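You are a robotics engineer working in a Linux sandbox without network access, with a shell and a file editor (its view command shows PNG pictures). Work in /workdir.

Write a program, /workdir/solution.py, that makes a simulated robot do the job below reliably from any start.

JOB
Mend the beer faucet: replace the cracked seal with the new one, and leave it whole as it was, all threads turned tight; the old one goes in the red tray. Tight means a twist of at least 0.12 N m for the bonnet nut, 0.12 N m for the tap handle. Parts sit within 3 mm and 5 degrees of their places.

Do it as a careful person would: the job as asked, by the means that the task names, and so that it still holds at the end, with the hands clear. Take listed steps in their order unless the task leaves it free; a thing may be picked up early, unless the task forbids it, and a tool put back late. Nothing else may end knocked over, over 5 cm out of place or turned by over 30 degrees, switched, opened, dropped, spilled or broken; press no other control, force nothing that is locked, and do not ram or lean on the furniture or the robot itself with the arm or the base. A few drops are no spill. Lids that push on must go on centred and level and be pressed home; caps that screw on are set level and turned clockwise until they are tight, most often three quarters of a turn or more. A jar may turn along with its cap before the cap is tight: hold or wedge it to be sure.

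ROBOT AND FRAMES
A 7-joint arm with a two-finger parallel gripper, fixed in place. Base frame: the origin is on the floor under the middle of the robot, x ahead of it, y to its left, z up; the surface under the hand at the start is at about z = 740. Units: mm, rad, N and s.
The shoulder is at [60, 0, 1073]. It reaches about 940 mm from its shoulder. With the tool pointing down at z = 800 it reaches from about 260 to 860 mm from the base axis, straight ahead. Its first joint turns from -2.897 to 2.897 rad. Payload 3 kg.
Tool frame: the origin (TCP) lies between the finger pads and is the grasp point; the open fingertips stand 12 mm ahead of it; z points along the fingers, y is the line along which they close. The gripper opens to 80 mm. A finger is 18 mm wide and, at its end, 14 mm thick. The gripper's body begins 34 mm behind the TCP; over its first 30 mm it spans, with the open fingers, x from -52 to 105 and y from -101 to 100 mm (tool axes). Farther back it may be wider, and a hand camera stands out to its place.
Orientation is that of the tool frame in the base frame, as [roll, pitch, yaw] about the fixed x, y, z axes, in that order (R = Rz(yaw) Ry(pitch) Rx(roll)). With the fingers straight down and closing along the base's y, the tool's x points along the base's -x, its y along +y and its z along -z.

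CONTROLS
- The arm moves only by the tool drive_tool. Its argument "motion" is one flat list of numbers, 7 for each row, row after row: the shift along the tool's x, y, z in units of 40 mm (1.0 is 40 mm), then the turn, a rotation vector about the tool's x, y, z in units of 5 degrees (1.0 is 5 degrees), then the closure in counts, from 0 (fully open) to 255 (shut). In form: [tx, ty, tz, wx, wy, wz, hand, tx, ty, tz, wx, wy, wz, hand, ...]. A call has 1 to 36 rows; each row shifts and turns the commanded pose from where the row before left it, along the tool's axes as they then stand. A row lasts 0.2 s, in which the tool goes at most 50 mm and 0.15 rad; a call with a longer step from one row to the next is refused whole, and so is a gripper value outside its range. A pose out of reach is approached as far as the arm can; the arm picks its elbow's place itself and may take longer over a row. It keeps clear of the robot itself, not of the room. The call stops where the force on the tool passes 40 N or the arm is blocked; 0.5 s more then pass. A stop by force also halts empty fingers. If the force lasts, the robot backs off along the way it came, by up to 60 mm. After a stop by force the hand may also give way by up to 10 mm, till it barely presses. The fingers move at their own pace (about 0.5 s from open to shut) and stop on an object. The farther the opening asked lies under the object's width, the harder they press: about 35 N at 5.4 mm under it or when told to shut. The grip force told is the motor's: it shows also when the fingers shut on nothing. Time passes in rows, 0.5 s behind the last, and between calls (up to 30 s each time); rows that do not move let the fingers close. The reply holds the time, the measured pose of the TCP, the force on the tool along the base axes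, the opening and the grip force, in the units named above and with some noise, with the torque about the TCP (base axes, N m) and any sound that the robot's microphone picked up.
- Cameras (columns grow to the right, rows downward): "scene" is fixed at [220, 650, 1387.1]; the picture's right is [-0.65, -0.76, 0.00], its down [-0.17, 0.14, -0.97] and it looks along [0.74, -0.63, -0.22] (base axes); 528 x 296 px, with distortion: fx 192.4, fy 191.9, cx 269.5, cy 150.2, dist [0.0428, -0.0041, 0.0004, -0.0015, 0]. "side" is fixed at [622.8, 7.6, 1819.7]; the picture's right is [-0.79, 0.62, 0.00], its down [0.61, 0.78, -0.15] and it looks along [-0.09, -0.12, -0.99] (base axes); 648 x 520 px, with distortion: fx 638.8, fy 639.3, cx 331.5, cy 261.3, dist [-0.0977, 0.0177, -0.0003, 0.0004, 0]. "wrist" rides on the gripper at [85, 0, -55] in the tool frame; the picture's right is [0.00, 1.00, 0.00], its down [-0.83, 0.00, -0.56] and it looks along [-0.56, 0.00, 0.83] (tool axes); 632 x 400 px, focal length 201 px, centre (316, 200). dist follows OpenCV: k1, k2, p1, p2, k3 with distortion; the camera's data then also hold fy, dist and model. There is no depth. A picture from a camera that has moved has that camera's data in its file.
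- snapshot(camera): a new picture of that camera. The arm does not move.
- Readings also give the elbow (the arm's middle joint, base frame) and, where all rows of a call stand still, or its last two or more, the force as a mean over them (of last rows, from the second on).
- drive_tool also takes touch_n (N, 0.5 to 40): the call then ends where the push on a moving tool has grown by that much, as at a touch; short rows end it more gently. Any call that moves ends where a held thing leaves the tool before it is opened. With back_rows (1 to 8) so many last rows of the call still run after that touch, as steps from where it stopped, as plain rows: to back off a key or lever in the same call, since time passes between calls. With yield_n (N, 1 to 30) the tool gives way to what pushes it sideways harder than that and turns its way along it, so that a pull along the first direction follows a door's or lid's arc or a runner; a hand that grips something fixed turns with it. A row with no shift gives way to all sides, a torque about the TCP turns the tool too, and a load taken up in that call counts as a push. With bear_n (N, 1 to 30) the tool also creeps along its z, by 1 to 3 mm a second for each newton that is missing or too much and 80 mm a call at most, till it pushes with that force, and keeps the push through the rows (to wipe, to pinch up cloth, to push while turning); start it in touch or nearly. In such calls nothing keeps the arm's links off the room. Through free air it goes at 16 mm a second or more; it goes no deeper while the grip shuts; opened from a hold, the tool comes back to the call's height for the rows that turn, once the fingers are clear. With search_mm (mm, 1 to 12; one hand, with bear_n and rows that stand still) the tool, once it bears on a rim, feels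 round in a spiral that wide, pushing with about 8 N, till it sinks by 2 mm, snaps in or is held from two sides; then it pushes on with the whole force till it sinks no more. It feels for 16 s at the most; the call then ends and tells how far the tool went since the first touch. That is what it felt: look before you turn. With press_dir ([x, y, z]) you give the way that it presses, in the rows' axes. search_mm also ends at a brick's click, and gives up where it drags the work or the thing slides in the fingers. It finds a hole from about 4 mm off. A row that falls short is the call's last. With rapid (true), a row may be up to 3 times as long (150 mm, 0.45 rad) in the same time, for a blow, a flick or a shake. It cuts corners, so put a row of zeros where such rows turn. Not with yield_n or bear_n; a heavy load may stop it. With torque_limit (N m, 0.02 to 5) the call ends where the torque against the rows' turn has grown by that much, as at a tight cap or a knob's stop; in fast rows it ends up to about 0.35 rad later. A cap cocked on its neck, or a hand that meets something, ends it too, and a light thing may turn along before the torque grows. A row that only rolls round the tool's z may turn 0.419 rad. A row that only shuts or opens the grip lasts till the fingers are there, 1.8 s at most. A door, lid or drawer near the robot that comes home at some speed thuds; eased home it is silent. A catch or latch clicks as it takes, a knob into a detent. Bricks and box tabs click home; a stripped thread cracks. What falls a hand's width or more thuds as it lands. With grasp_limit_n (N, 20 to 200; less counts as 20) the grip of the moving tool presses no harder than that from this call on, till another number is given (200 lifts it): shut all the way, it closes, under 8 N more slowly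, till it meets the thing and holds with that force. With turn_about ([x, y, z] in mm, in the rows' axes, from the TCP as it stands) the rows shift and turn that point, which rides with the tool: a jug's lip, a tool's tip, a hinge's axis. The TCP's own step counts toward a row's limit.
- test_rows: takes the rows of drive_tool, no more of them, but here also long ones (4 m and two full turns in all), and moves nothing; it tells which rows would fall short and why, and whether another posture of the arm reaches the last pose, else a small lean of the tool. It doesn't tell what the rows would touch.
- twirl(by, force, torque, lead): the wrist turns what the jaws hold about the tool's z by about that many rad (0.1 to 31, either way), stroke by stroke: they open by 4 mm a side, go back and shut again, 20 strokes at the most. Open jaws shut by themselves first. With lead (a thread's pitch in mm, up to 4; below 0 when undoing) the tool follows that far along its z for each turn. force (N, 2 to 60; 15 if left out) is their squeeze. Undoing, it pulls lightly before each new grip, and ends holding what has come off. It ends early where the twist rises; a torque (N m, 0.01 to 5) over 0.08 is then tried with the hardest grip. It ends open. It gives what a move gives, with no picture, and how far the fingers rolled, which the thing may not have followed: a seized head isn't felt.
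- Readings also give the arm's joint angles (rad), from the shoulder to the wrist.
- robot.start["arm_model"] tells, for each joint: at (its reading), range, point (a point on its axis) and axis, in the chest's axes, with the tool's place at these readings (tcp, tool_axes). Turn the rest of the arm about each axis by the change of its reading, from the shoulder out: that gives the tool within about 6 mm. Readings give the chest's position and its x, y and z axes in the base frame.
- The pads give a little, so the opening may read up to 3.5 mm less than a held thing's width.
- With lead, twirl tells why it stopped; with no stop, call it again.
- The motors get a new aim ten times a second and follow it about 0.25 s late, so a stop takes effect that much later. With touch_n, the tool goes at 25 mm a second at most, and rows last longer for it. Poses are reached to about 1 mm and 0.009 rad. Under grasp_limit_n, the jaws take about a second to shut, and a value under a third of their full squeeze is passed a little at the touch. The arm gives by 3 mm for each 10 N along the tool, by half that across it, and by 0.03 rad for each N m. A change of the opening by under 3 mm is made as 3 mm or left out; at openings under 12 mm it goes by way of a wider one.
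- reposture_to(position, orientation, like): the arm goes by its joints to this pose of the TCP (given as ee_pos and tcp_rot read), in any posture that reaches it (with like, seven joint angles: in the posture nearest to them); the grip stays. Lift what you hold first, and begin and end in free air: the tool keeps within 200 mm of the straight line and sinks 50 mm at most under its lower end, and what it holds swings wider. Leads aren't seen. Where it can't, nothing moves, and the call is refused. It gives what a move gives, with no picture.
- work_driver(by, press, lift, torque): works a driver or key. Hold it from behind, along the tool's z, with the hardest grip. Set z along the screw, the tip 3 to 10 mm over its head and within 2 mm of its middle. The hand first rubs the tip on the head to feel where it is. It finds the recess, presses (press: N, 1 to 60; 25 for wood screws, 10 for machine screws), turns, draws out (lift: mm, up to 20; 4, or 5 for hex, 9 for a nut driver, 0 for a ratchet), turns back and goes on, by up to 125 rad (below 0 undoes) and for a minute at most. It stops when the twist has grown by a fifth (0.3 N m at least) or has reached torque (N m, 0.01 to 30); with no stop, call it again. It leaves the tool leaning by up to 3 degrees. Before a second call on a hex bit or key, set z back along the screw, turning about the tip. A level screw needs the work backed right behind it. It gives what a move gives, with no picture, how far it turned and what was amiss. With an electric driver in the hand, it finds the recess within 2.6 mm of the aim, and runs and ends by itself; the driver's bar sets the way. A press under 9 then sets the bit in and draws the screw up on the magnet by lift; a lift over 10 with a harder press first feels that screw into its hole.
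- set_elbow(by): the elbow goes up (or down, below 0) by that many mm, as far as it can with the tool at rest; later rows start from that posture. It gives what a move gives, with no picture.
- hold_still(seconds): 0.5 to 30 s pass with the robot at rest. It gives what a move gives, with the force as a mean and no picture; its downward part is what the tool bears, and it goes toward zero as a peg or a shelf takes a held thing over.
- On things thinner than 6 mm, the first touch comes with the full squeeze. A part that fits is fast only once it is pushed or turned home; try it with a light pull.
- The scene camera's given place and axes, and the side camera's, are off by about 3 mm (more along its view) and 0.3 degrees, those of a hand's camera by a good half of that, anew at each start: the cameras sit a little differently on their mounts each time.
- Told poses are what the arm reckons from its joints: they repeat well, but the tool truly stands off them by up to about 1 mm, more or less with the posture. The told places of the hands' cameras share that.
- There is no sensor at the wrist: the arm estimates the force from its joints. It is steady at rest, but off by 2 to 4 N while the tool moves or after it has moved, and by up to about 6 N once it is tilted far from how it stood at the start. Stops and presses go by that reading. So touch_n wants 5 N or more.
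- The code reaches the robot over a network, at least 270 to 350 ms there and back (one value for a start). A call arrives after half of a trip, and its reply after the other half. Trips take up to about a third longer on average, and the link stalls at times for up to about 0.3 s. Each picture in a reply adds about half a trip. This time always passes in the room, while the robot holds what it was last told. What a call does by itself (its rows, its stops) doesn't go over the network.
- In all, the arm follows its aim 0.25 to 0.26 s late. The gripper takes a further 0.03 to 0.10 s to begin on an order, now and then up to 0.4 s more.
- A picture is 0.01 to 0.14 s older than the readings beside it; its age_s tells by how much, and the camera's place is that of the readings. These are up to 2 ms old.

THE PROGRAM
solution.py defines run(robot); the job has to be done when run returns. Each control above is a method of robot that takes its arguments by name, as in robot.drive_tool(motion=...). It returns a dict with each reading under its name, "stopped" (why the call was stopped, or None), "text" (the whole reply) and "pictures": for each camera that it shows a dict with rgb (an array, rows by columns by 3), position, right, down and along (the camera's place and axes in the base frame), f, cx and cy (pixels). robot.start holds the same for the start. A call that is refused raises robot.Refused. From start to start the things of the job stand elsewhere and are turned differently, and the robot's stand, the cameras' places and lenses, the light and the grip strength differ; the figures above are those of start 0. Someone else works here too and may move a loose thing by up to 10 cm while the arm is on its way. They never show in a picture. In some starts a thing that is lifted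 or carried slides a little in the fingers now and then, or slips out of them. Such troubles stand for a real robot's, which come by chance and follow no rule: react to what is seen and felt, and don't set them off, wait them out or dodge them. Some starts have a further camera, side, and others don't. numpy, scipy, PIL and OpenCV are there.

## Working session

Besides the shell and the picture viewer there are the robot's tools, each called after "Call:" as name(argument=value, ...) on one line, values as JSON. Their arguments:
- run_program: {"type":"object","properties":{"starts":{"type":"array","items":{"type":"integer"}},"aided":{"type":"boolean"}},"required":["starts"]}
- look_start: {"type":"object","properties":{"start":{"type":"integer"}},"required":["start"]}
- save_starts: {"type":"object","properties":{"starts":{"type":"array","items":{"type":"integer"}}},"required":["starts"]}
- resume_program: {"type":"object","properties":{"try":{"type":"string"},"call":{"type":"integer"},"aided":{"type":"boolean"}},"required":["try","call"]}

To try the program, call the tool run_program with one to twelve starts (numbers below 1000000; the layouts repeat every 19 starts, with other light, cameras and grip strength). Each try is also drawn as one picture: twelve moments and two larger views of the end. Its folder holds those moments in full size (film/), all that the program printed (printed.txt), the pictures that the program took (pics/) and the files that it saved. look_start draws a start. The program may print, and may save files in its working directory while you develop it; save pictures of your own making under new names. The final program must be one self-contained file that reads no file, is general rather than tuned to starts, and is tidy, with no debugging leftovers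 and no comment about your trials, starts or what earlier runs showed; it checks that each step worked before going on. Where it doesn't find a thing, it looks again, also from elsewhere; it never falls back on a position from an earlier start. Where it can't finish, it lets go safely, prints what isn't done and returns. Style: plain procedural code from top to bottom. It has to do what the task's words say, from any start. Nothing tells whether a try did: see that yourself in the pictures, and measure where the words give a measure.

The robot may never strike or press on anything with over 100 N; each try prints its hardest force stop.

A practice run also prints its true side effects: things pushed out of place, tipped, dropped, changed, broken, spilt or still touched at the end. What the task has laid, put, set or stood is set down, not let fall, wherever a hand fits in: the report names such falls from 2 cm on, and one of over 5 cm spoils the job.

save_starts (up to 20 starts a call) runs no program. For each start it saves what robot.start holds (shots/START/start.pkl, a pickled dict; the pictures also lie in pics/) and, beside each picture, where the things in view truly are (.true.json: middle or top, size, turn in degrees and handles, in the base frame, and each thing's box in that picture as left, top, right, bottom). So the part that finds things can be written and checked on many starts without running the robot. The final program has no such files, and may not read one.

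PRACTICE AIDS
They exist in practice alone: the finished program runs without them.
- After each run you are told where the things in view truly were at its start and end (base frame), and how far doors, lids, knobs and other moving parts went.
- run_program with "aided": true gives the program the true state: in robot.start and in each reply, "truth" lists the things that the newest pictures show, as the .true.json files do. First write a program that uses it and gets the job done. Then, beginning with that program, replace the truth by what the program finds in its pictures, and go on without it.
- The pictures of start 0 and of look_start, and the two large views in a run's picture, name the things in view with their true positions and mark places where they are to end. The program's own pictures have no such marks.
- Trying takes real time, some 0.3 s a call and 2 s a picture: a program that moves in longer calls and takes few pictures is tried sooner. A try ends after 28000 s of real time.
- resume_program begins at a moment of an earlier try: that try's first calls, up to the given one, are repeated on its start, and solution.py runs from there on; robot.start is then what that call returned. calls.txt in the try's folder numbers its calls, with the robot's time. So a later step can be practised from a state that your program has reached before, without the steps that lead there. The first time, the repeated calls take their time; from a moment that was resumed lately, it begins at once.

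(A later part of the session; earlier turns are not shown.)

```bash
cd /workdir && wc -l dev.py && cat runs/080_start743/trace.txt | head -60; ls runs/080_start743 runs/080_start743/pics | head -80
```

```text
1286 dev.py
    t0.0 p[-19.2, 458.7, 1247.0] r[-3.138, -0.002, -3.141] F[0.0, 0.0, 0.0] Tz0.0 w80.1 q7 1.487 
    t3.1 p[241.1, 465.4, 1189.4] r[3.134, -0.201, -1.935] F[-0.6, -0.8, 1.0] Tz0.09 w80.1 q7 -0.031 
    t4.1 p[241.5, 466.1, 1190.5] r[-3.138, -0.201, -1.951] F[-0.4, 0.3, 0.2] Tz0.07 w80.1 q7 -0.014 
  LOOK 1 first new seal [164.0, 462.0, 744.0] 0; bonnet nut [244.0, 612.0, 857.0] 0; tap handle [244.0, 612.0, 923.0] 0;
    t8.0 p[521.4, 195.3, 1191.1] r[3.138, -0.195, -2.74] F[-0.7, 0.4, 0.1] Tz-0.2 w80.1 q7 -0.005 
  LOOK 2 first new seal [164.0, 462.0, 744.0] 0; bonnet nut [244.0, 612.0, 857.0] 0; tap handle [244.0, 612.0, 923.0] 0;
    t13.3 p[-4.7, 494.4, 1188.6] r[-3.138, -0.206, -1.442] F[0.5, 0.1, 0.7] Tz0.02 w80.1 q7 -0.04 
  LOOK 3 first new seal [164.0, 462.0, 744.0] 0; bonnet nut [244.0, 612.0, 857.0] 0; tap handle [244.0, 612.0, 923.0] 0;
    t20.9 p[520.1, -194.0, 1186.9] r[3.14, -0.206, 2.743] F[-0.4, 0.1, 0.8] Tz-0.08 w80.1 q7 0.012 
  LOOK 4 first new seal [164.0, 462.0, 744.0] 0; bonnet nut [244.0, 612.0, 857.0] 0; tap handle [244.0, 612.0, 923.0] 0;
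    t27.1 p[240.7, 465.0, 1188.0] r[-3.14, -0.201, -1.938] F[1.1, 0.2, 0.3] Tz-0.09 w80.1 q7 -0.033 
  LOOK 5 first new seal [164.0, 462.0, 744.0] 0; bonnet nut [244.0, 612.0, 857.0] 0; tap handle [244.0, 612.0, 923.0] 0;
## TROUBLE the faucet was not found
    t29.0 p[241.4, 465.2, 1188.2] r[-3.14, 0.0, -1.939] F[-0.1, -1.1, -0.8] Tz-0.01 w80.1 q7 -0.075 
    t30.6 p[241.2, 466.1, 1190.9] r[3.14, -0.197, -1.944] F[-0.3, -0.9, 0.8] Tz0.01 w80.1 q7 -0.021 
    t31.6 p[241.4, 465.9, 1189.2] r[3.138, -0.201, -1.944] F[-1.1, -0.3, 1.2] Tz0.05 w80.1 q7 -0.021 
  LOOK 6 first new seal [164.0, 462.0, 744.0] 0; bonnet nut [244.0, 612.0, 857.0] 0; tap handle [244.0, 612.0, 923.0] 0;
    t35.5 p[520.6, 194.9, 1192.1] r[-3.14, -0.195, -2.74] F[-0.5, 1.8, 0.5] Tz0.05 w80.1 q7 -0.002 
  LOOK 7 first new seal [164.0, 462.0, 744.0] 0; bonnet nut [244.0, 612.0, 857.0] 0; tap handle [244.0, 612.0, 923.0] 0;
    t40.9 p[-4.9, 496.7, 1190.0] r[-3.14, -0.204, -1.442] F[0.2, 0.5, -0.5] Tz-0.09 w80.1 q7 -0.037 
  LOOK 8 first new seal [164.0, 462.0, 744.0] 0; bonnet nut [244.0, 612.0, 857.0] 0; tap handle [244.0, 612.0, 923.0] 0;
    t48.5 p[522.5, -195.0, 1187.0] r[-3.141, -0.204, 2.747] F[-0.3, -1.0, 0.5] Tz-0.06 w80.1 q7 0.009 
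  LOOK 9 first new seal [164.0, 462.0, 744.0] 0; bonnet nut [244.0, 612.0, 857.0] 0; tap handle [244.0, 612.0, 923.0] 0;
    t54.6 p[242.6, 467.4, 1189.1] r[-3.138, -0.204, -1.948] F[1.4, 0.9, 0.1] Tz0.04 w80.1 q7 -0.017 
  LOOK 10 first new seal [164.0, 462.0, 744.0] 0; bonnet nut [244.0, 612.0, 857.0] 0; tap handle [244.0, 612.0, 923.0] 0;
## TROUBLE the faucet was not found
    t56.6 p[243.3, 467.5, 1190.1] r[3.138, -0.002, -1.946] F[0.6, 0.1, 0.1] Tz0.0 w80.1 q7 -0.07 
    t58.3 p[242.4, 465.4, 1189.9] r[-3.14, -0.195, -1.948] F[0.9, 0.5, 0.3] Tz-0.07 w80.1 q7 -0.021 
    t59.4 p[242.0, 465.8, 1189.7] r[-3.141, -0.197, -1.937] F[1.1, 0.6, 0.2] Tz0.06 w80.1 q7 -0.028 
  LOOK 11 first new seal [164.0, 462.0, 744.0] 0; bonnet nut [244.0, 612.0, 857.0] 0; tap handle [244.0, 612.0, 923.0] 0;
    t63.3 p[520.2, 192.0, 1189.3] r[3.138, -0.206, -2.746] F[0.5, 1.0, 0.3] Tz0.06 w80.1 q7 -0.005 
  LOOK 12 first new seal [164.0, 462.0, 744.0] 0; bonnet nut [244.0, 612.0, 857.0] 0; tap handle [244.0, 612.0, 923.0] 0;
    t68.6 p[-2.1, 496.6, 1187.6] r[-3.131, -0.206, -1.443] F[0.2, -0.8, 0.5] Tz0.08 w80.1 q7 -0.038 
  LOOK 13 first new seal [164.0, 462.0, 744.0] 0; bonnet nut [244.0, 612.0, 857.0] 0; tap handle [244.0, 612.0, 923.0] 0;
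    t76.2 p[516.4, -198.3, 1185.2] r[3.138, -0.208, 2.731] F[0.1, 0.7, 1.4] Tz0.08 w80.1 q7 0.014 
  LOOK 14 first new seal [164.0, 462.0, 744.0] 0; bonnet nut [244.0, 612.0, 857.0] 0; tap handle [244.0, 612.0, 923.0] 0;
    t82.3 p[240.6, 465.3, 1186.9] r[-3.14, -0.204, -1.939] F[0.6, 0.8, -0.5] Tz0.02 w80.1 q7 -0.028 
  LOOK 15 first new seal [164.0, 462.0, 744.0] 0; bonnet nut [244.0, 612.0, 857.0] 0; tap handle [244.0, 612.0, 923.0] 0;
## TROUBLE the faucet was not found
    t84.1 p[240.6, 465.4, 1186.0] r[3.138, -0.007, -1.939] F[-0.7, 0.1, -0.4] Tz-0.04 w80.1 q7 -0.079 
    t85.9 p[241.2, 466.3, 1191.2] r[-3.138, -0.196, -1.948] F[-0.1, -0.2, 0.7] Tz0.0 w80.1 q7 -0.017 
    t86.9 p[241.2, 466.0, 1189.7] r[-3.138, -0.196, -1.939] F[0.0, -1.2, 0.9] Tz0.1 w80.1 q7 -0.026 
  LOOK 16 first new seal [164.0, 462.0, 744.0] 0; bonnet nut [244.0, 612.0, 857.0] 0; tap handle [244.0, 612.0, 923.0] 0;
    t90.9 p[520.5, 194.4, 1189.1] r[3.136, -0.208, -2.738] F[-1.1, -1.7, 0.4] Tz-0.09 w80.1 q7 -0.009 
  LOOK 17 first new seal [164.0, 462.0, 744.0] 0; bonnet nut [244.0, 612.0, 857.0] 0; tap handle [244.0, 612.0, 923.0] 0;
    t96.2 p[-3.8, 497.2, 1186.1] r[-3.131, -0.204, -1.449] F[0.0, 0.3, -0.3] Tz0.05 w80.1 q7 -0.03 
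  LOOK 18 first new seal [164.0, 462.0, 744.0] 0; bonnet nut [244.0, 612.0, 857.0] 0; tap handle [244.0, 612.0, 923.0] 0;
    t104.0 p[522.4, -192.9, 1187.9] r[-3.138, -0.208, 2.743] F[-1.1, -0.6, 0.3] Tz-0.15 w80.1 q7 0.016 
  LOOK 19 first new seal [164.0, 462.0, 744.0] 0; bonnet nut [244.0, 612.0, 857.0] 0; tap handle [244.0, 612.0, 923.0] 0;
    t110.0 p[240.7, 466.3, 1189.5] r[-3.135, -0.201, -1.939] F[1.5, -0.9, -0.5] Tz-0.01 w80.1 q7 -0.028 
  LOOK 20 first new seal [164.0, 462.0, 744.0] 0; bonnet nut [244.0, 612.0, 857.0] 0; tap handle [244.0, 612.0, 923.0] 0;
## TROUBLE the faucet was not found
    t111.9 p[240.8, 466.5, 1189.0] r[3.138, 0.0, -1.937] F[-1.0, -0.9, 0.4] Tz0.08 w80.1 q7 -0.079 
    t113.7 p[241.5, 466.0, 1190.8] r[3.142, -0.197, -1.945] F[-0.2, -0.8, 0.3] Tz-0.11 w80.1 q7 -0.021 
    t114.7 p[241.2, 465.7, 1189.6] r[3.142, -0.199, -1.945] F[-0.3, -0.4, -0.5] Tz-0.12 w80.1 q7 -0.021 
  LOOK 21 first new seal [164.0, 462.0, 744.0] 0; bonnet nut [244.0, 612.0, 857.0] 0; tap handle [244.0, 612.0, 923.0] 0;
    t118.6 p[520.8, 195.4, 1190.1] r[3.138, -0.204, -2.742] F[-0.5, 0.5, -0.4] Tz-0.11 w80.1 q7 -0.003 
  LOOK 22 first new seal [164.0, 462.0, 744.0] 0; bonnet nut [244.0, 612.0, 857.0] 0; tap handle [244.0, 612.0, 923.0] 0;
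    t123.9 p[-5.4, 494.3, 1186.9] r[-3.138, -0.202, -1.44] F[1.5, -0.8, 1.1] Tz0.02 w80.1 q7 -0.044 
  LOOK 23 first new seal [164.0, 462.0, 744.0] 0; bonnet nut [244.0, 612.0, 857.0] 0; tap handle [244.0, 612.0, 923.0] 0;
runs/080_start743:
calls.txt
film
film.png
log.jsonl
pics
printed.txt
solution.py
trace.txt

runs/080_start743/pics:
000_scene.json
000_scene.png
000_side.json
000_side.png
000_wrist.json
000_wrist.png
004_wrist.json
004_wrist.png
007_wrist.json
007_wrist.png
010_wrist.json
010_wrist.png
013_wrist.json
013_wrist.png
016_wrist.json
016_wrist.png
021_wrist.json
021_wrist.png
024_wrist.json
024_wrist.png
027_wrist.json
027_wrist.png
030_wrist.json
030_wrist.png
033_wrist.json
033_wrist.png
038_wrist.json
038_wrist.png
041_wrist.json
041_wrist.png
044_wrist.json
044_wrist.png
047_wrist.json
047_wrist.png
050_wrist.json
050_wrist.png
055_wrist.json
055_wrist.png
058_wrist.json
058_wrist.png
061_wrist.json
061_wrist.png
064_wrist.json
064_wrist.png
067_wrist.json
067_wrist.png
072_wrist.json
072_wrist.png
075_wrist.json
075_wrist.png
077_wrist.json
077_wrist.png
080_wrist.json
080_wrist.png
082_wrist.json
082_wrist.png
```

```bash
cd /workdir && sed -n 1,520p dev.py
```

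```text
"""Replaces the cracked seal of a beer faucet, guided by the wrist camera and by touch.

Lengths are in mm, angles in rad, places in the robot's base frame. A part's "foot" is the
middle of its underside. A "heading" is the compass direction in which the wrist camera looks.
"""
import json  #DEV
from contextlib import suppress
from itertools import islice
from types import SimpleNamespace as Record

import cv2
import numpy as np
from scipy import ndimage
from scipy.spatial.transform import Rotation

UP = np.array([0.0, 0.0, 1.0])
SHOULDER = np.array([60.0, 0.0, 0.0])
BENCH = 740.0                   # height of the bench top
STEM_TOP = BENCH + 158
HIGH = BENCH + 250              # at this height the hand clears the faucet
OVER_LEAFLET = BENCH + 360      # and at this one, with a part in it, the leaflet behind the faucet
TIP = 12.0                      # the fingertips stand this far ahead of the TCP
FINGER = 18.0                   # and are this wide
HOVER = 32.0                    # things are measured with their top this far under the TCP
ROLL_LEFT, ROLL_RIGHT = -3.2, 0.3       # the last joint's stroke when screwing
PROOF_TWIST = 0.27                      # N m: the 0.12 that counts as tight, and room for the reading's error
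TURNS = np.linspace(-1.3, 3.3, 47)      # headings that suit the wrist, counted from straight outward
FORWARD, BACKWARD = 0.43, -0.77         # how far the hand can lean while it is near the bench

# The ground map: a label for each cell of a grid on the bench's plane.
OTHER, BARE, MATTED, TRAY = range(4)
LEVELS = np.array([0.0, 0.0, 6.0, 4.0])         # their heights over the bench
CELL = 4.0
CELLS = np.stack(np.meshgrid(np.arange(-700, 1150, CELL), np.arange(-1100, 1100, CELL), [BENCH],
                             indexing="ij"), -1)[:, :, 0]

# The faucet as blocks about its stem: (half width, from, to toward the spout, height).
FAUCET = [(60, -120, 70, 12), (16, -112, 54, 128), (28, -88, -60, 128), (8, -8, 8, 160)]

# The parts. seat: height of the foot on the faucet; grip: height of the TCP over the foot when held;
# rim: radius of the underside's rim; force: limit of the squeeze (N); pitch: of its thread, if any;
# area: range of its size in a picture (mm^2); tints: colour weights that make it stand out;
# shapes: its outlines as (height, radius) profiles, with sign -1 for a hole.
HANDLE = Record(name="tap handle", width=26, height=82, seat=BENCH + 142, grip=56, rim=6.5, force=200,
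                pitch=1.6, colour="black", area=(250, 2600), tints=[(-0.33, -0.33, -0.33)],
                shapes=[(1, [(14, 8.5), (66, 13), (79, 12), (82, 10)])])
NUT = Record(name="bonnet nut", width=27, height=21, seat=BENCH + 107, grip=20, rim=12, force=200,
             pitch=1.5, colour="chrome", area=(150, 1200), tints=[(0.2, 0.3, 0.5), (0.5, -1, 0.5), (-0.5, -0.5, 1)],
             shapes=[(1, [(21, 13.5)]), (-1, [(21, 4.8)])])
OLD_SEAL = Record(name="cracked seal", width=18, height=8, seat=BENCH + 115, grip=13.5, rim=6.5, force=20,
                  pitch=0, colour="brown", area=(40, 500), tints=[(1, -1, 0), (-1, 1, 0)],
                  shapes=[(1, [(0, 9), (8, 9)])])
NEW_SEAL = Record(name="new seal", width=18, height=8, seat=BENCH + 115, grip=13.5, rim=6.5, force=20,
                  pitch=0, colour="blue", area=(60, 600), tints=[(-1, 0, 1)],
                  shapes=[(1, [(0, 9), (8, 9)])])
STEM = Record(name="stem", height=0, tints=[(0.5, 0.5, -1)], shapes=[(1, [(-16, 3.7), (-0.7, 3.8), (0, 3.3)])])

# Ways over the mast on the robot's stand, as (bearing, radius, height, heading, lean).
OVER_MAST = [
    [(2.4, 540, 1250, 2.0, 0), (3.0, 560, 1700, 3.0, 1.57), (3.0, 300, 1750, 3.0, 1.57), (1.0, 300, 1750, 1.0, 1.57)],
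    [(2.4, 600, 1250, 2.0, 0), (2.8, 480, 1700, 2.8, 1.0), (2.8, 300, 1750, 2.8, 1.57), (1.0, 300, 1750, 1.0, 1.57)],
    [(2.4, 540, 1250, 2.0, 0), (3.0, 560, 1550, 3.0, 1.0), (3.0, 250, 1850, 3.0, 2.2), (1.0, 250, 1850, 1.0, 2.2)],
]


class Trouble(Exception):
    """A step did not work out."""


def log(*a):  #DEV
    with open("trace.txt", "a") as f:  #DEV
        print(*[np.round(x, 2) if isinstance(x, (float, np.ndarray)) else x for x in a], file=f)  #DEV
def say(*a):  #DEV
    log("##", *a)  #DEV
    if a[0] not in ("ring", "top", "slide", "tight", "level", "axis"): print(*[np.round(x, 1) if isinstance(x, (float, np.ndarray)) else x for x in a])  #DEV
# ---------------------------------------------------------------- geometry

def wrap(angle, middle=0.0):
    return (angle - middle + np.pi) % (2 * np.pi) - np.pi + middle


def unit(angle):
    return np.stack([np.cos(angle), np.sin(angle), 0.0 * angle], -1)


def at(p, z):
    return np.array([p[0], p[1], z], float)


def apart(p, q):
    return np.linalg.norm((p - q)[..., :2], axis=-1)


def bearing(p):
    return np.arctan2(p[..., 1] - SHOULDER[1], p[..., 0] - SHOULDER[0])


def radius(p):
    return apart(p, SHOULDER)


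def polar(angle, r, z):
    return at(SHOULDER + r * unit(angle), z)


def spin(vector):
    return Rotation.from_rotvec(vector).as_matrix()


def heading(R):
    return np.arctan2(-R[0, 1], R[1, 1])


def facing(head, lean=0.0):
    """The tool's orientation with the fingers down, leaning toward the heading."""
    return spin(head * UP) @ spin([0.0, -lean, 0.0]) @ np.diag([-1.0, 1.0, -1.0])


# ---------------------------------------------------------------- motion

def note(bot, reply):
    bot.p = np.array(reply["ee_pos"], float)
    bot.R = Rotation.from_euler("xyz", reply["tcp_rot"]).as_matrix()
    bot.roll = reply["joint angles"][6]
    bot.width = reply["grip_width"]
    bot.torque = reply["torque"][2]
    log(f"    t{reply['t']} p{reply['ee_pos']} r{reply['tcp_rot']} F{reply['ft_force']} Tz{reply['torque'][2]} w{bot.width} q7 {bot.roll} {(reply['stopped'] or '')[:170]}", *[f"{k}={v}" for k, v in reply.items() if "sound" in k or "heard" in k])  #DEV
    if reply["stopped"] and "as much as was asked" not in reply["stopped"] and "torque grew" not in reply["stopped"]: say("STOP", reply["t"], reply["stopped"][:160])  #DEV


def row(bot, shift=(0, 0, 0), turn=(0, 0, 0)):
    """One row of drive_tool; shift and turn are in the tool's axes."""
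    return [*(np.asarray(shift) / 40), *(np.degrees(turn) / 5), 255 * (1 - bot.opening / 80)]


def drive(bot, rows, **options):
    """Runs the rows and tells whether they were stopped by a touch or a torque asked for."""
    for first in range(0, len(rows), 36):
        motion = [float(x) for one in rows[first:first + 36] for x in one]
        reply = bot.robot.drive_tool(motion=motion, **options)
        note(bot, reply)
        if bot.held and bot.width < 0.56 * bot.held_width:
            name, bot.held, bot.in_hand = bot.held.name, None, None
            bot.places[name] = at(bot.p, BENCH)
            raise Trouble(f"the {name} slipped out of the fingers")
        if "out of reach" in reply["text"]:
            raise Trouble("a pose was out of reach")
        if reply["stopped"]:
            if not options.keys() & {"touch_n", "torque_limit", "search_mm"}:
                raise Trouble(f"the arm was stopped: {reply['stopped']}")
            return True
    return False


def path(bot, p0, R0, head0, p1, R1, head1, step, most=999):
    """Rows that swing round the shoulder from one pose to another, by unwrapped headings."""
    a, b = (np.array([bearing(p), radius(p), p[2]]) for p in (p0, p1))
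    lean0, lean1 = spin(-head0 * UP) @ R0, spin(-head1 * UP) @ R1
    tilt = Rotation.from_matrix(lean0.T @ lean1).as_rotvec()
    length = np.linalg.norm((b - a) * [max(a[1], b[1]), 1, 1])
    count = int(np.clip(np.ceil(max(length / step, (np.linalg.norm(tilt) + abs(head1 - head0)) / 0.145)), 1, most))
    rows = []
    for s in np.arange(1, count + 1) / count:
        p, R = polar(*(a + (b - a) * s)), spin((head0 + (head1 - head0) * s) * UP) @ lean0 @ spin(tilt * s)
        rows.append(row(bot, R0.T @ (p - p0), Rotation.from_matrix(R0.T @ R).as_rotvec()))
        p0, R0 = p, R
    return rows


def move(bot, p, R=None, step=35.0, **options):
    head0 = wrap(heading(bot.R), bearing(bot.p) - bot.roll)
    R, head1 = (bot.R, head0) if R is None else (R, wrap(heading(R), bearing(p) + 0.9))
    step = min(step, 16) if bot.held else step
    return drive(bot, path(bot, bot.p, bot.R, head0, p, R, head1, step), **options)


def settle(bot, p, R=None, step=15.0):
    """Moves, then takes out what the arm has left of the way."""
    move(bot, p, R, step)
    for _ in range(4):
        if apart(p, bot.p) < 0.4 and abs(p[2] - bot.p[2]) < 0.8:
            break
        drive(bot, [row(bot, 0.7 * bot.R.T @ (p - bot.p))])


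def rise(bot, z, step=20.0):
    if bot.p[2] < z - 1:
        move(bot, at(bot.p, z), step=step)


def lower(bot, z, force=6, step=1.5):
    """Goes straight down to z at most, and tells whether something was touched on the way."""
    return move(bot, at(bot.p, z), step=step, touch_n=force) or bot.p[2] > z + 2


def carry_height(part):
    """At this height of the TCP the held part clears the stem, even if it slides down a little."""
    return STEM_TOP + part.grip + 12 + 0.3 * part.height


def behind_faucet(bot, p):
    return (p - bot.axis) @ unit(bot.front) > 60


def transit(bot, p, R):
    """Goes to a pose over the bench, rising first."""
    if behind_faucet(bot, bot.p) or behind_faucet(bot, p):
        rise(bot, OVER_LEAFLET)
        move(bot, at(p, OVER_LEAFLET), R)
    else:
        rise(bot, p[2])
    move(bot, p, R)


def approach(bot, p, R):
    """Goes down among the things on the bench, slowly, and backs off if it meets one."""
    start = bot.p
    if move(bot, p, R, touch_n=12):
        bot.bumps.append((p, heading(R)))
        move(bot, start)
        raise Trouble("the hand met something on its way down")


def jaws(bot, opening):
    bot.held, bot.in_hand, bot.opening = None, None, opening
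    drive(bot, [row(bot)])


def grasp(bot, part, slack=2.5):
    bot.opening = 0
    drive(bot, [row(bot)], grasp_limit_n=part.force)
    if abs(bot.width - part.width + 0.5) > slack:
        raise Trouble(f"the fingers missed the {part.name}")
    bot.held, bot.held_width = part, bot.width


def withdraw(bot, z):
    """Takes the hand straight up toward z as far as the arm can, and straightens it there."""
    with suppress(Trouble):
        rise(bot, z, 15)
    move(bot, polar(bearing(bot.p), min(radius(bot.p), 770), max(z, bot.p[2])), facing(heading(bot.R)), step=20)


def roll_rows(bot, goal):
    count = int(np.ceil(abs(goal - bot.roll) / 0.41 + 1e-6))
    return [row(bot, turn=(0, 0, (goal - bot.roll) / count))] * count


# ---------------------------------------------------------------- vision

def look(bot, tag=""):
    """A wrist picture with the camera's place corrected, and masks of the colours in it."""
    reply = bot.robot.snapshot(camera="wrist")  #DEV
    bot.n += 1; bot.truth = reply.get("truth")  #DEV
    with open("log.jsonl", "a") as f:  #DEV
        f.write(json.dumps(dict(n=bot.n, tag=tag, p=bot.p.tolist(), R=bot.R.tolist(), w=bot.width, lens=bot.lens.tolist(), held=bot.held and bot.held.name, truth=reply.get("truth"))) + "\n")  #DEV
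    log("  LOOK", bot.n, tag, *[f"{t['name']} {t['centre']} {t['tilt']};" for t in reply.get("truth") or [] if t["name"] in ("new seal", "cracked seal", "bonnet nut", "tap handle")])  #DEV
    return describe(bot, reply["pictures"]["wrist"])  #DEV
    return describe(bot, bot.robot.snapshot(camera="wrist")["pictures"]["wrist"])


def describe(bot, picture):
    view = Record(rgb=picture["rgb"].astype(np.float32), f=picture["f"],
                  position=np.array(picture["position"]) - bot.R @ bot.lens,
                  axes=np.array([picture["right"], picture["down"], picture["along"]]),
                  centre=np.array([picture["cx"], picture["cy"]]) - 0.5)
    v, u = np.indices(view.rgb.shape[:2])
    side = np.abs(u - view.centre[0])
    hand = (v > 365) | (v > 248) & (side < 128 + 0.9 * (v - 248)) & (side > (66 if bot.width > 75 else -1))
    view.clear = ~(hand | (v > 160) & (side < 45) & (bot.held is not None))

    smooth = cv2.GaussianBlur(view.rgb, (0, 0), 0.7) / 255
    hue, sat, val = cv2.split(cv2.cvtColor(smooth, cv2.COLOR_RGB2HSV))
    lit = val > 0.12
    view.olive = lit & (hue > 30) & (hue < 78) & (sat > 0.25) & (sat < 0.75)
    view.brown = lit & (hue >= 14)
    if bot.bench_colour is not None:
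        bench_hue, bench_sat = bot.bench_colour
        view.olive &= (np.abs(hue - bench_hue) < 14) & (sat > bench_sat - 0.13)
        view.brown &= (hue < bench_hue - 7) & (sat > bench_sat + 0.1)
    view.green = lit & (hue > 95) & (hue < 185) & (sat > 0.25)
    view.blue = lit & (hue > 195) & (hue < 240) & (sat > 0.42)
    view.red = lit & ((hue < 14) | (hue > 345)) & (sat > 0.42)
    view.brown |= ndimage.binary_fill_holes(view.red) & (hue >= 14) & (hue < 78)
    view.black = (val < 0.2) & (sat * val < 0.06)
    view.ground = BARE * view.olive + MATTED * view.green + TRAY * view.red
    view.chrome = (view.ground == OTHER) & ~view.black & (sat < 0.4)
    view.hue, view.sat = hue, sat
    return view


def project(view, points):
    d = (points - view.position) @ view.axes.T
    return view.centre + view.f * d[..., :2] / np.maximum(d[..., 2:], 1e-3)


def onto_plane(view, pixels, z):
    rays = np.concatenate([(pixels - view.centre) / view.f, np.ones_like(pixels[..., :1])], -1) @ view.axes
    return view.position + rays * (z - view.position[2]) / np.minimum(rays[..., 2:], -1e-3)


def read(layer, pixels, order=1):
    """Values of a picture layer at the pixels; zero outside the picture."""
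    return ndimage.map_coordinates(layer, [pixels[..., 1], pixels[..., 0]], order=order, output=float)


def outline(view, part, foot):
    """Points on the part's silhouette, from its foot, and their normals in the picture."""
    circle = unit(np.linspace(0, 2 * np.pi, 60, endpoint=False))
    points, normals = [], []
    for sign, profile in part.shapes:
        cloud = np.vstack([height * UP + r * circle for height, r in profile])
        if hasattr(part, "way"):
            cloud = cloud @ spin(np.pi / 2 * unit(part.way + np.pi / 2)).T + part.height * UP
        pixels = project(view, foot + cloud)
        hull = cv2.convexHull(pixels.astype(np.float32), returnPoints=False).ravel()
        hull = np.append(hull, hull[0])
        edges = np.diff(pixels[hull], axis=0)
        lengths = np.linalg.norm(edges, axis=1)
        way = np.append(0, np.cumsum(lengths))
        marks = np.linspace(0.01, way[-1], int(np.clip(way[-1] / 2, 24, 150)), endpoint=False)
        k = np.searchsorted(way, marks) - 1
        points.append(np.stack([np.interp(marks, way, c) for c in cloud[hull].T], 1))
        normals.append(sign * edges[k, ::-1] * [1, -1] / lengths[k, None])
    points, normals = np.vstack(points), np.vstack(normals)
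    real = points[:, 2] > -15       # the stem's outline is open at its lower end
    return points[real], normals[real]


def contrast(layer, pixels, normals):
    return read(layer, pixels - normals) - read(layer, pixels + normals)


def fit(view, part, guess, reach=8.0):
    """Lays the part's outline on the picture's edges: its foot, and the share of it that matches."""
    points, normals = outline(view, part, guess)
    offsets = np.arange(-reach, reach + 0.1, np.clip(reach / 25, 0.8, 2.2))
    feet = guess + np.stack(np.meshgrid(offsets, offsets, [0.0]), -1).reshape(-1, 3)
    pixels = project(view, feet[:, None] + points)
    results = []
    for tint in part.tints:
        layer = view.rgb @ np.float32(tint)
        steps = contrast(layer, pixels, 2 * normals)
        scores = (steps / np.sqrt(np.abs(steps) + 4)).mean(1)
        for _ in range(3):
            results.append(refine(view, layer, part, feet[scores.argmax()]))
            scores[apart(feet, feet[scores.argmax()]) < 2.5] = -np.inf
    foot, match = max(results, key=lambda result: result[1])
    log("  fit", part.name, foot, "off", (foot - guess)[:2], "match", match)  #DEV
    return foot, match


def refine(view, layer, part, guess):
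    foot = guess
    for span in (3.0, 2.5, 2.0, 2.0):
        points, normals = outline(view, part, foot)
        pixels = project(view, foot + points)
        across = np.arange(-span, span + 0.01, 0.1)
        steps = contrast(layer, pixels + across[:, None, None] * normals, 0.8 * normals)
        peak = steps.max(0)
        crest = np.maximum(steps - 0.6 * peak, 0) + 1e-9
        miss = across @ crest / crest.sum(0)
        sharp = (peak > 5) & (np.abs(across[steps.argmax(0)]) < span - 0.15)
        J = np.stack([((project(view, foot + points + e) - pixels) * normals).sum(1) for e in np.eye(3)], 1)
        shift = np.zeros(3)
        for _ in range(8):
            weighted = J.T * sharp * np.minimum(peak / 25, 1) / (1 + 4 * (miss - J @ shift) ** 2)
            shift = np.linalg.solve(weighted @ J + np.diag([0.01, 0.01, 0.1]),
                                    weighted @ miss + 0.1 * (guess[2] - foot[2]) * UP)
        foot = foot + shift
    top = onto_plane(view, project(view, foot + part.height * UP), guess[2] + part.height)
    return at(top, guess[2]), np.mean(sharp & (np.abs(miss - J @ shift) < 0.8))


def top_edge(part):
    """The part with only its upper edge for an outline, which shows even if the rest is hidden."""
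    return Record(name=part.name, height=part.height, tints=part.tints, shapes=[(1, [(part.height, part.width / 2)])])


def level_grid(middle, reach, step):
    offsets = np.arange(-reach, reach + 0.1, step)
    return middle + np.stack(np.meshgrid(offsets, offsets, [0.0], indexing="ij"), -1)[:, :, 0]


def fit_on_edge(view, seal, guess):
    """The foot, heading and match of a seal that stands on its edge."""
    shapes = [(1, [(-seal.height / 2, seal.width / 2), (seal.height / 2, seal.width / 2)])]
    way = 0.0
    for spread in (np.arange(0, np.pi, 0.17), np.linspace(-0.16, 0.16, 9)):
        models = [Record(name=seal.name, height=seal.width / 2, tints=seal.tints, shapes=shapes, way=one)
                  for one in way + spread]
        foot, match, way = max(((*fit(view, model, guess, 16), model.way) for model in models), key=lambda one: one[1])
    return foot, way, match


def fit_lying_handle(view, guess):
    """The foot (under its thickest place), heading and match of the handle as it lies on its side.

    Its outline is lost among shadows, so its black body and chrome ferrule are matched as areas."""
    points, window = level_grid(guess, 135, 1.5), level_grid(0 * UP, 72, 1.5)
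    pixels = project(view, points + 11 * UP)
    black = ndimage.grey_closing(read(view.black & view.clear & (view.sat < 0.6), pixels), 5)
    chrome = read(view.chrome & view.clear, pixels) * (1 - black)
    heights, radii = np.transpose(HANDLE.shapes[0][1])
    results = []
    for way in np.arange(0, 2 * np.pi, 0.06):
        along, across = window @ unit(way) + heights[radii.argmax()], window @ unit(way + np.pi / 2)
        outside = np.maximum(np.abs(across) - np.interp(along, heights, radii), np.abs(along - 41) - 41)
        scores = np.where(apart(points - 25 * unit(way), guess) < 55, 0, -np.inf)
        for layer, stretch in ((black, along > 16), (0.5 * chrome, along < 12)):
            inner, border = stretch & (outside < 0), stretch & (outside > 2) & (outside < 7)
            scores += cv2.filter2D(layer, -1, inner / inner.sum() - border / border.sum())
        results.append((points.reshape(-1, 3)[scores.argmax()], way, scores.max()))
    log("  lying", *max(results, key=lambda result: result[2]))  #DEV
    return max(results, key=lambda result: result[2])


def knurls(view, place):
    """The heading of the nut's axis if it lies on its side there, and how plainly it shows.

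    Its outline is lost in what it mirrors, but its knurls show as stripes along its axis."""
    points = level_grid(place + (NUT.width - 3) * UP, 24, 0.6)
    patch = np.log(read(view.rgb.mean(2), project(view, points)) + 30)
    slopes = np.gradient(patch - ndimage.gaussian_filter(patch, 3))
    doubled = (slopes[0] + 1j * slopes[1]) ** 2
    stripes = np.average(doubled / (np.abs(doubled) + 0.004), weights=np.exp(-apart(points, place) ** 2 / 100))
    log("  knurls", np.angle(stripes) / 2 + np.pi / 2, np.abs(stripes))  #DEV
    return np.angle(stripes) / 2 + np.pi / 2, np.abs(stripes)


def round_about(view, layer, centre, distance):
    """Values of a picture layer along a level circle."""
    return read(layer, project(view, centre + distance * unit(np.linspace(0, 2 * np.pi, 48))))


def cell_of(points):
    index = np.round((points - CELLS[0, 0])[..., :2] / CELL).astype(int)
    return tuple(np.moveaxis(np.clip(index, 0, np.array(CELLS.shape[:2]) - 1), -1, 0))


def ground_in(view):
    """The ground map as this view shows it, and which of its cells the view shows."""
    pixels = project(view, CELLS)
    seen = read(view.clear, pixels, 0) > 0
    return read(view.ground, pixels, 0).astype(int) * seen, seen


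def update_ground(bot, view):
    ground, seen = ground_in(view)
    fresh = seen & (apart(CELLS, view.position) < 260)
    bot.ground[fresh] = ground[fresh]


def sizes(mask):
    """For each element of the mask, the size of the patch that it belongs to."""
    labels, _ = ndimage.label(mask)
    return np.bincount(labels.ravel())[labels] * mask


def largest(mask):
    size = sizes(mask)
    return mask & (size == size.max())


def room(mask):
    """For each cell of the ground map, the distance to the nearest cell of the mask."""
    return cv2.distanceTransform(np.uint8(~mask), cv2.DIST_L2, cv2.DIST_MASK_PRECISE) * CELL


def convex(mask):
    filled = np.zeros(mask.shape, np.uint8)
    if mask.any():
        cv2.fillConvexPoly(filled, cv2.convexHull(cv2.findNonZero(mask.astype(np.uint8))), 1)
    return filled > 0


def blobs(bot, view, part):
    """Places on the bench where a patch of the part's colour and size lies."""
    pixels = np.stack(np.indices(view.clear.shape)[::-1], -1).astype(float)
    heights = ndimage.maximum_filter(relief(bot, part), 3)
    free = view.clear.copy()
    for height in range(30, 200, 10):
        free &= heights[cell_of(onto_plane(view, pixels, BENCH + height))] < height
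    raised = heights[cell_of(onto_plane(view, pixels, BENCH + 10))] >= 12
    floor = (view.ground != OTHER) | raised
    mask = sizes(~ndimage.binary_closing(getattr(view, part.colour) & free, iterations=2)) < 400
    if part is not HANDLE:
        mask &= bot.bench[cell_of(onto_plane(view, pixels, BENCH))]
    if part is NUT:
        mask &= ~raised
    labels, _ = ndimage.label(ndimage.binary_opening(mask, iterations=part.width // 9))
    off_bench = room(bot.bench)
    places = []
    for label, box in enumerate(ndimage.find_objects(labels), 1):
        box = tuple(slice(max(s.start - 7, 0), s.stop + 7) for s in box)
        patch = labels[box] == label
        p = onto_plane(view, pixels[box][patch].mean(0), BENCH + 0.6 * part.height)
        ray = p - view.position
        depth = ray @ view.axes[2]
        area = patch.sum() * depth ** 3 / np.linalg.norm(ray) / view.f ** 2
        thickness = 2 * ndimage.distance_transform_edt(patch).max() * depth / view.f
        if part is HANDLE and thickness < 20 and np.median(view.sat[box][patch]) > 0.45:
            continue        # a strip of shadow, which keeps the ground's colour
        if part.area[0] < area < part.area[1] and off_bench[cell_of(p)] < 30 and 270 < radius(p) < 860:
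            around = ndimage.binary_dilation(patch, iterations=6) & ~ndimage.binary_dilation(patch, iterations=3)
            if np.mean(floor[box][around]) > 0.4:
                places.append(at(p, BENCH))
                log("  blob", part.name, p, area, np.mean(floor[box][around]))  #DEV
    return places


# ---------------------------------------------------------------- finding the work

def leave_start(bot):
    """Brings the hand to a first vantage point, with a dip or over the stand's mast if that is in the way."""
    bot.opening = 80
    side = float(np.clip(bearing(bot.p), -1.2, 1.2))
    start = (bot.p, bot.R, wrap(heading(bot.R), bearing(bot.p) - bot.roll))
    dip = [(bearing(bot.p), radius(bot.p), OVER_LEAFLET, start[2], 0)]
    for detour in [[], dip] + OVER_MAST + [dip + way for way in OVER_MAST]:
```

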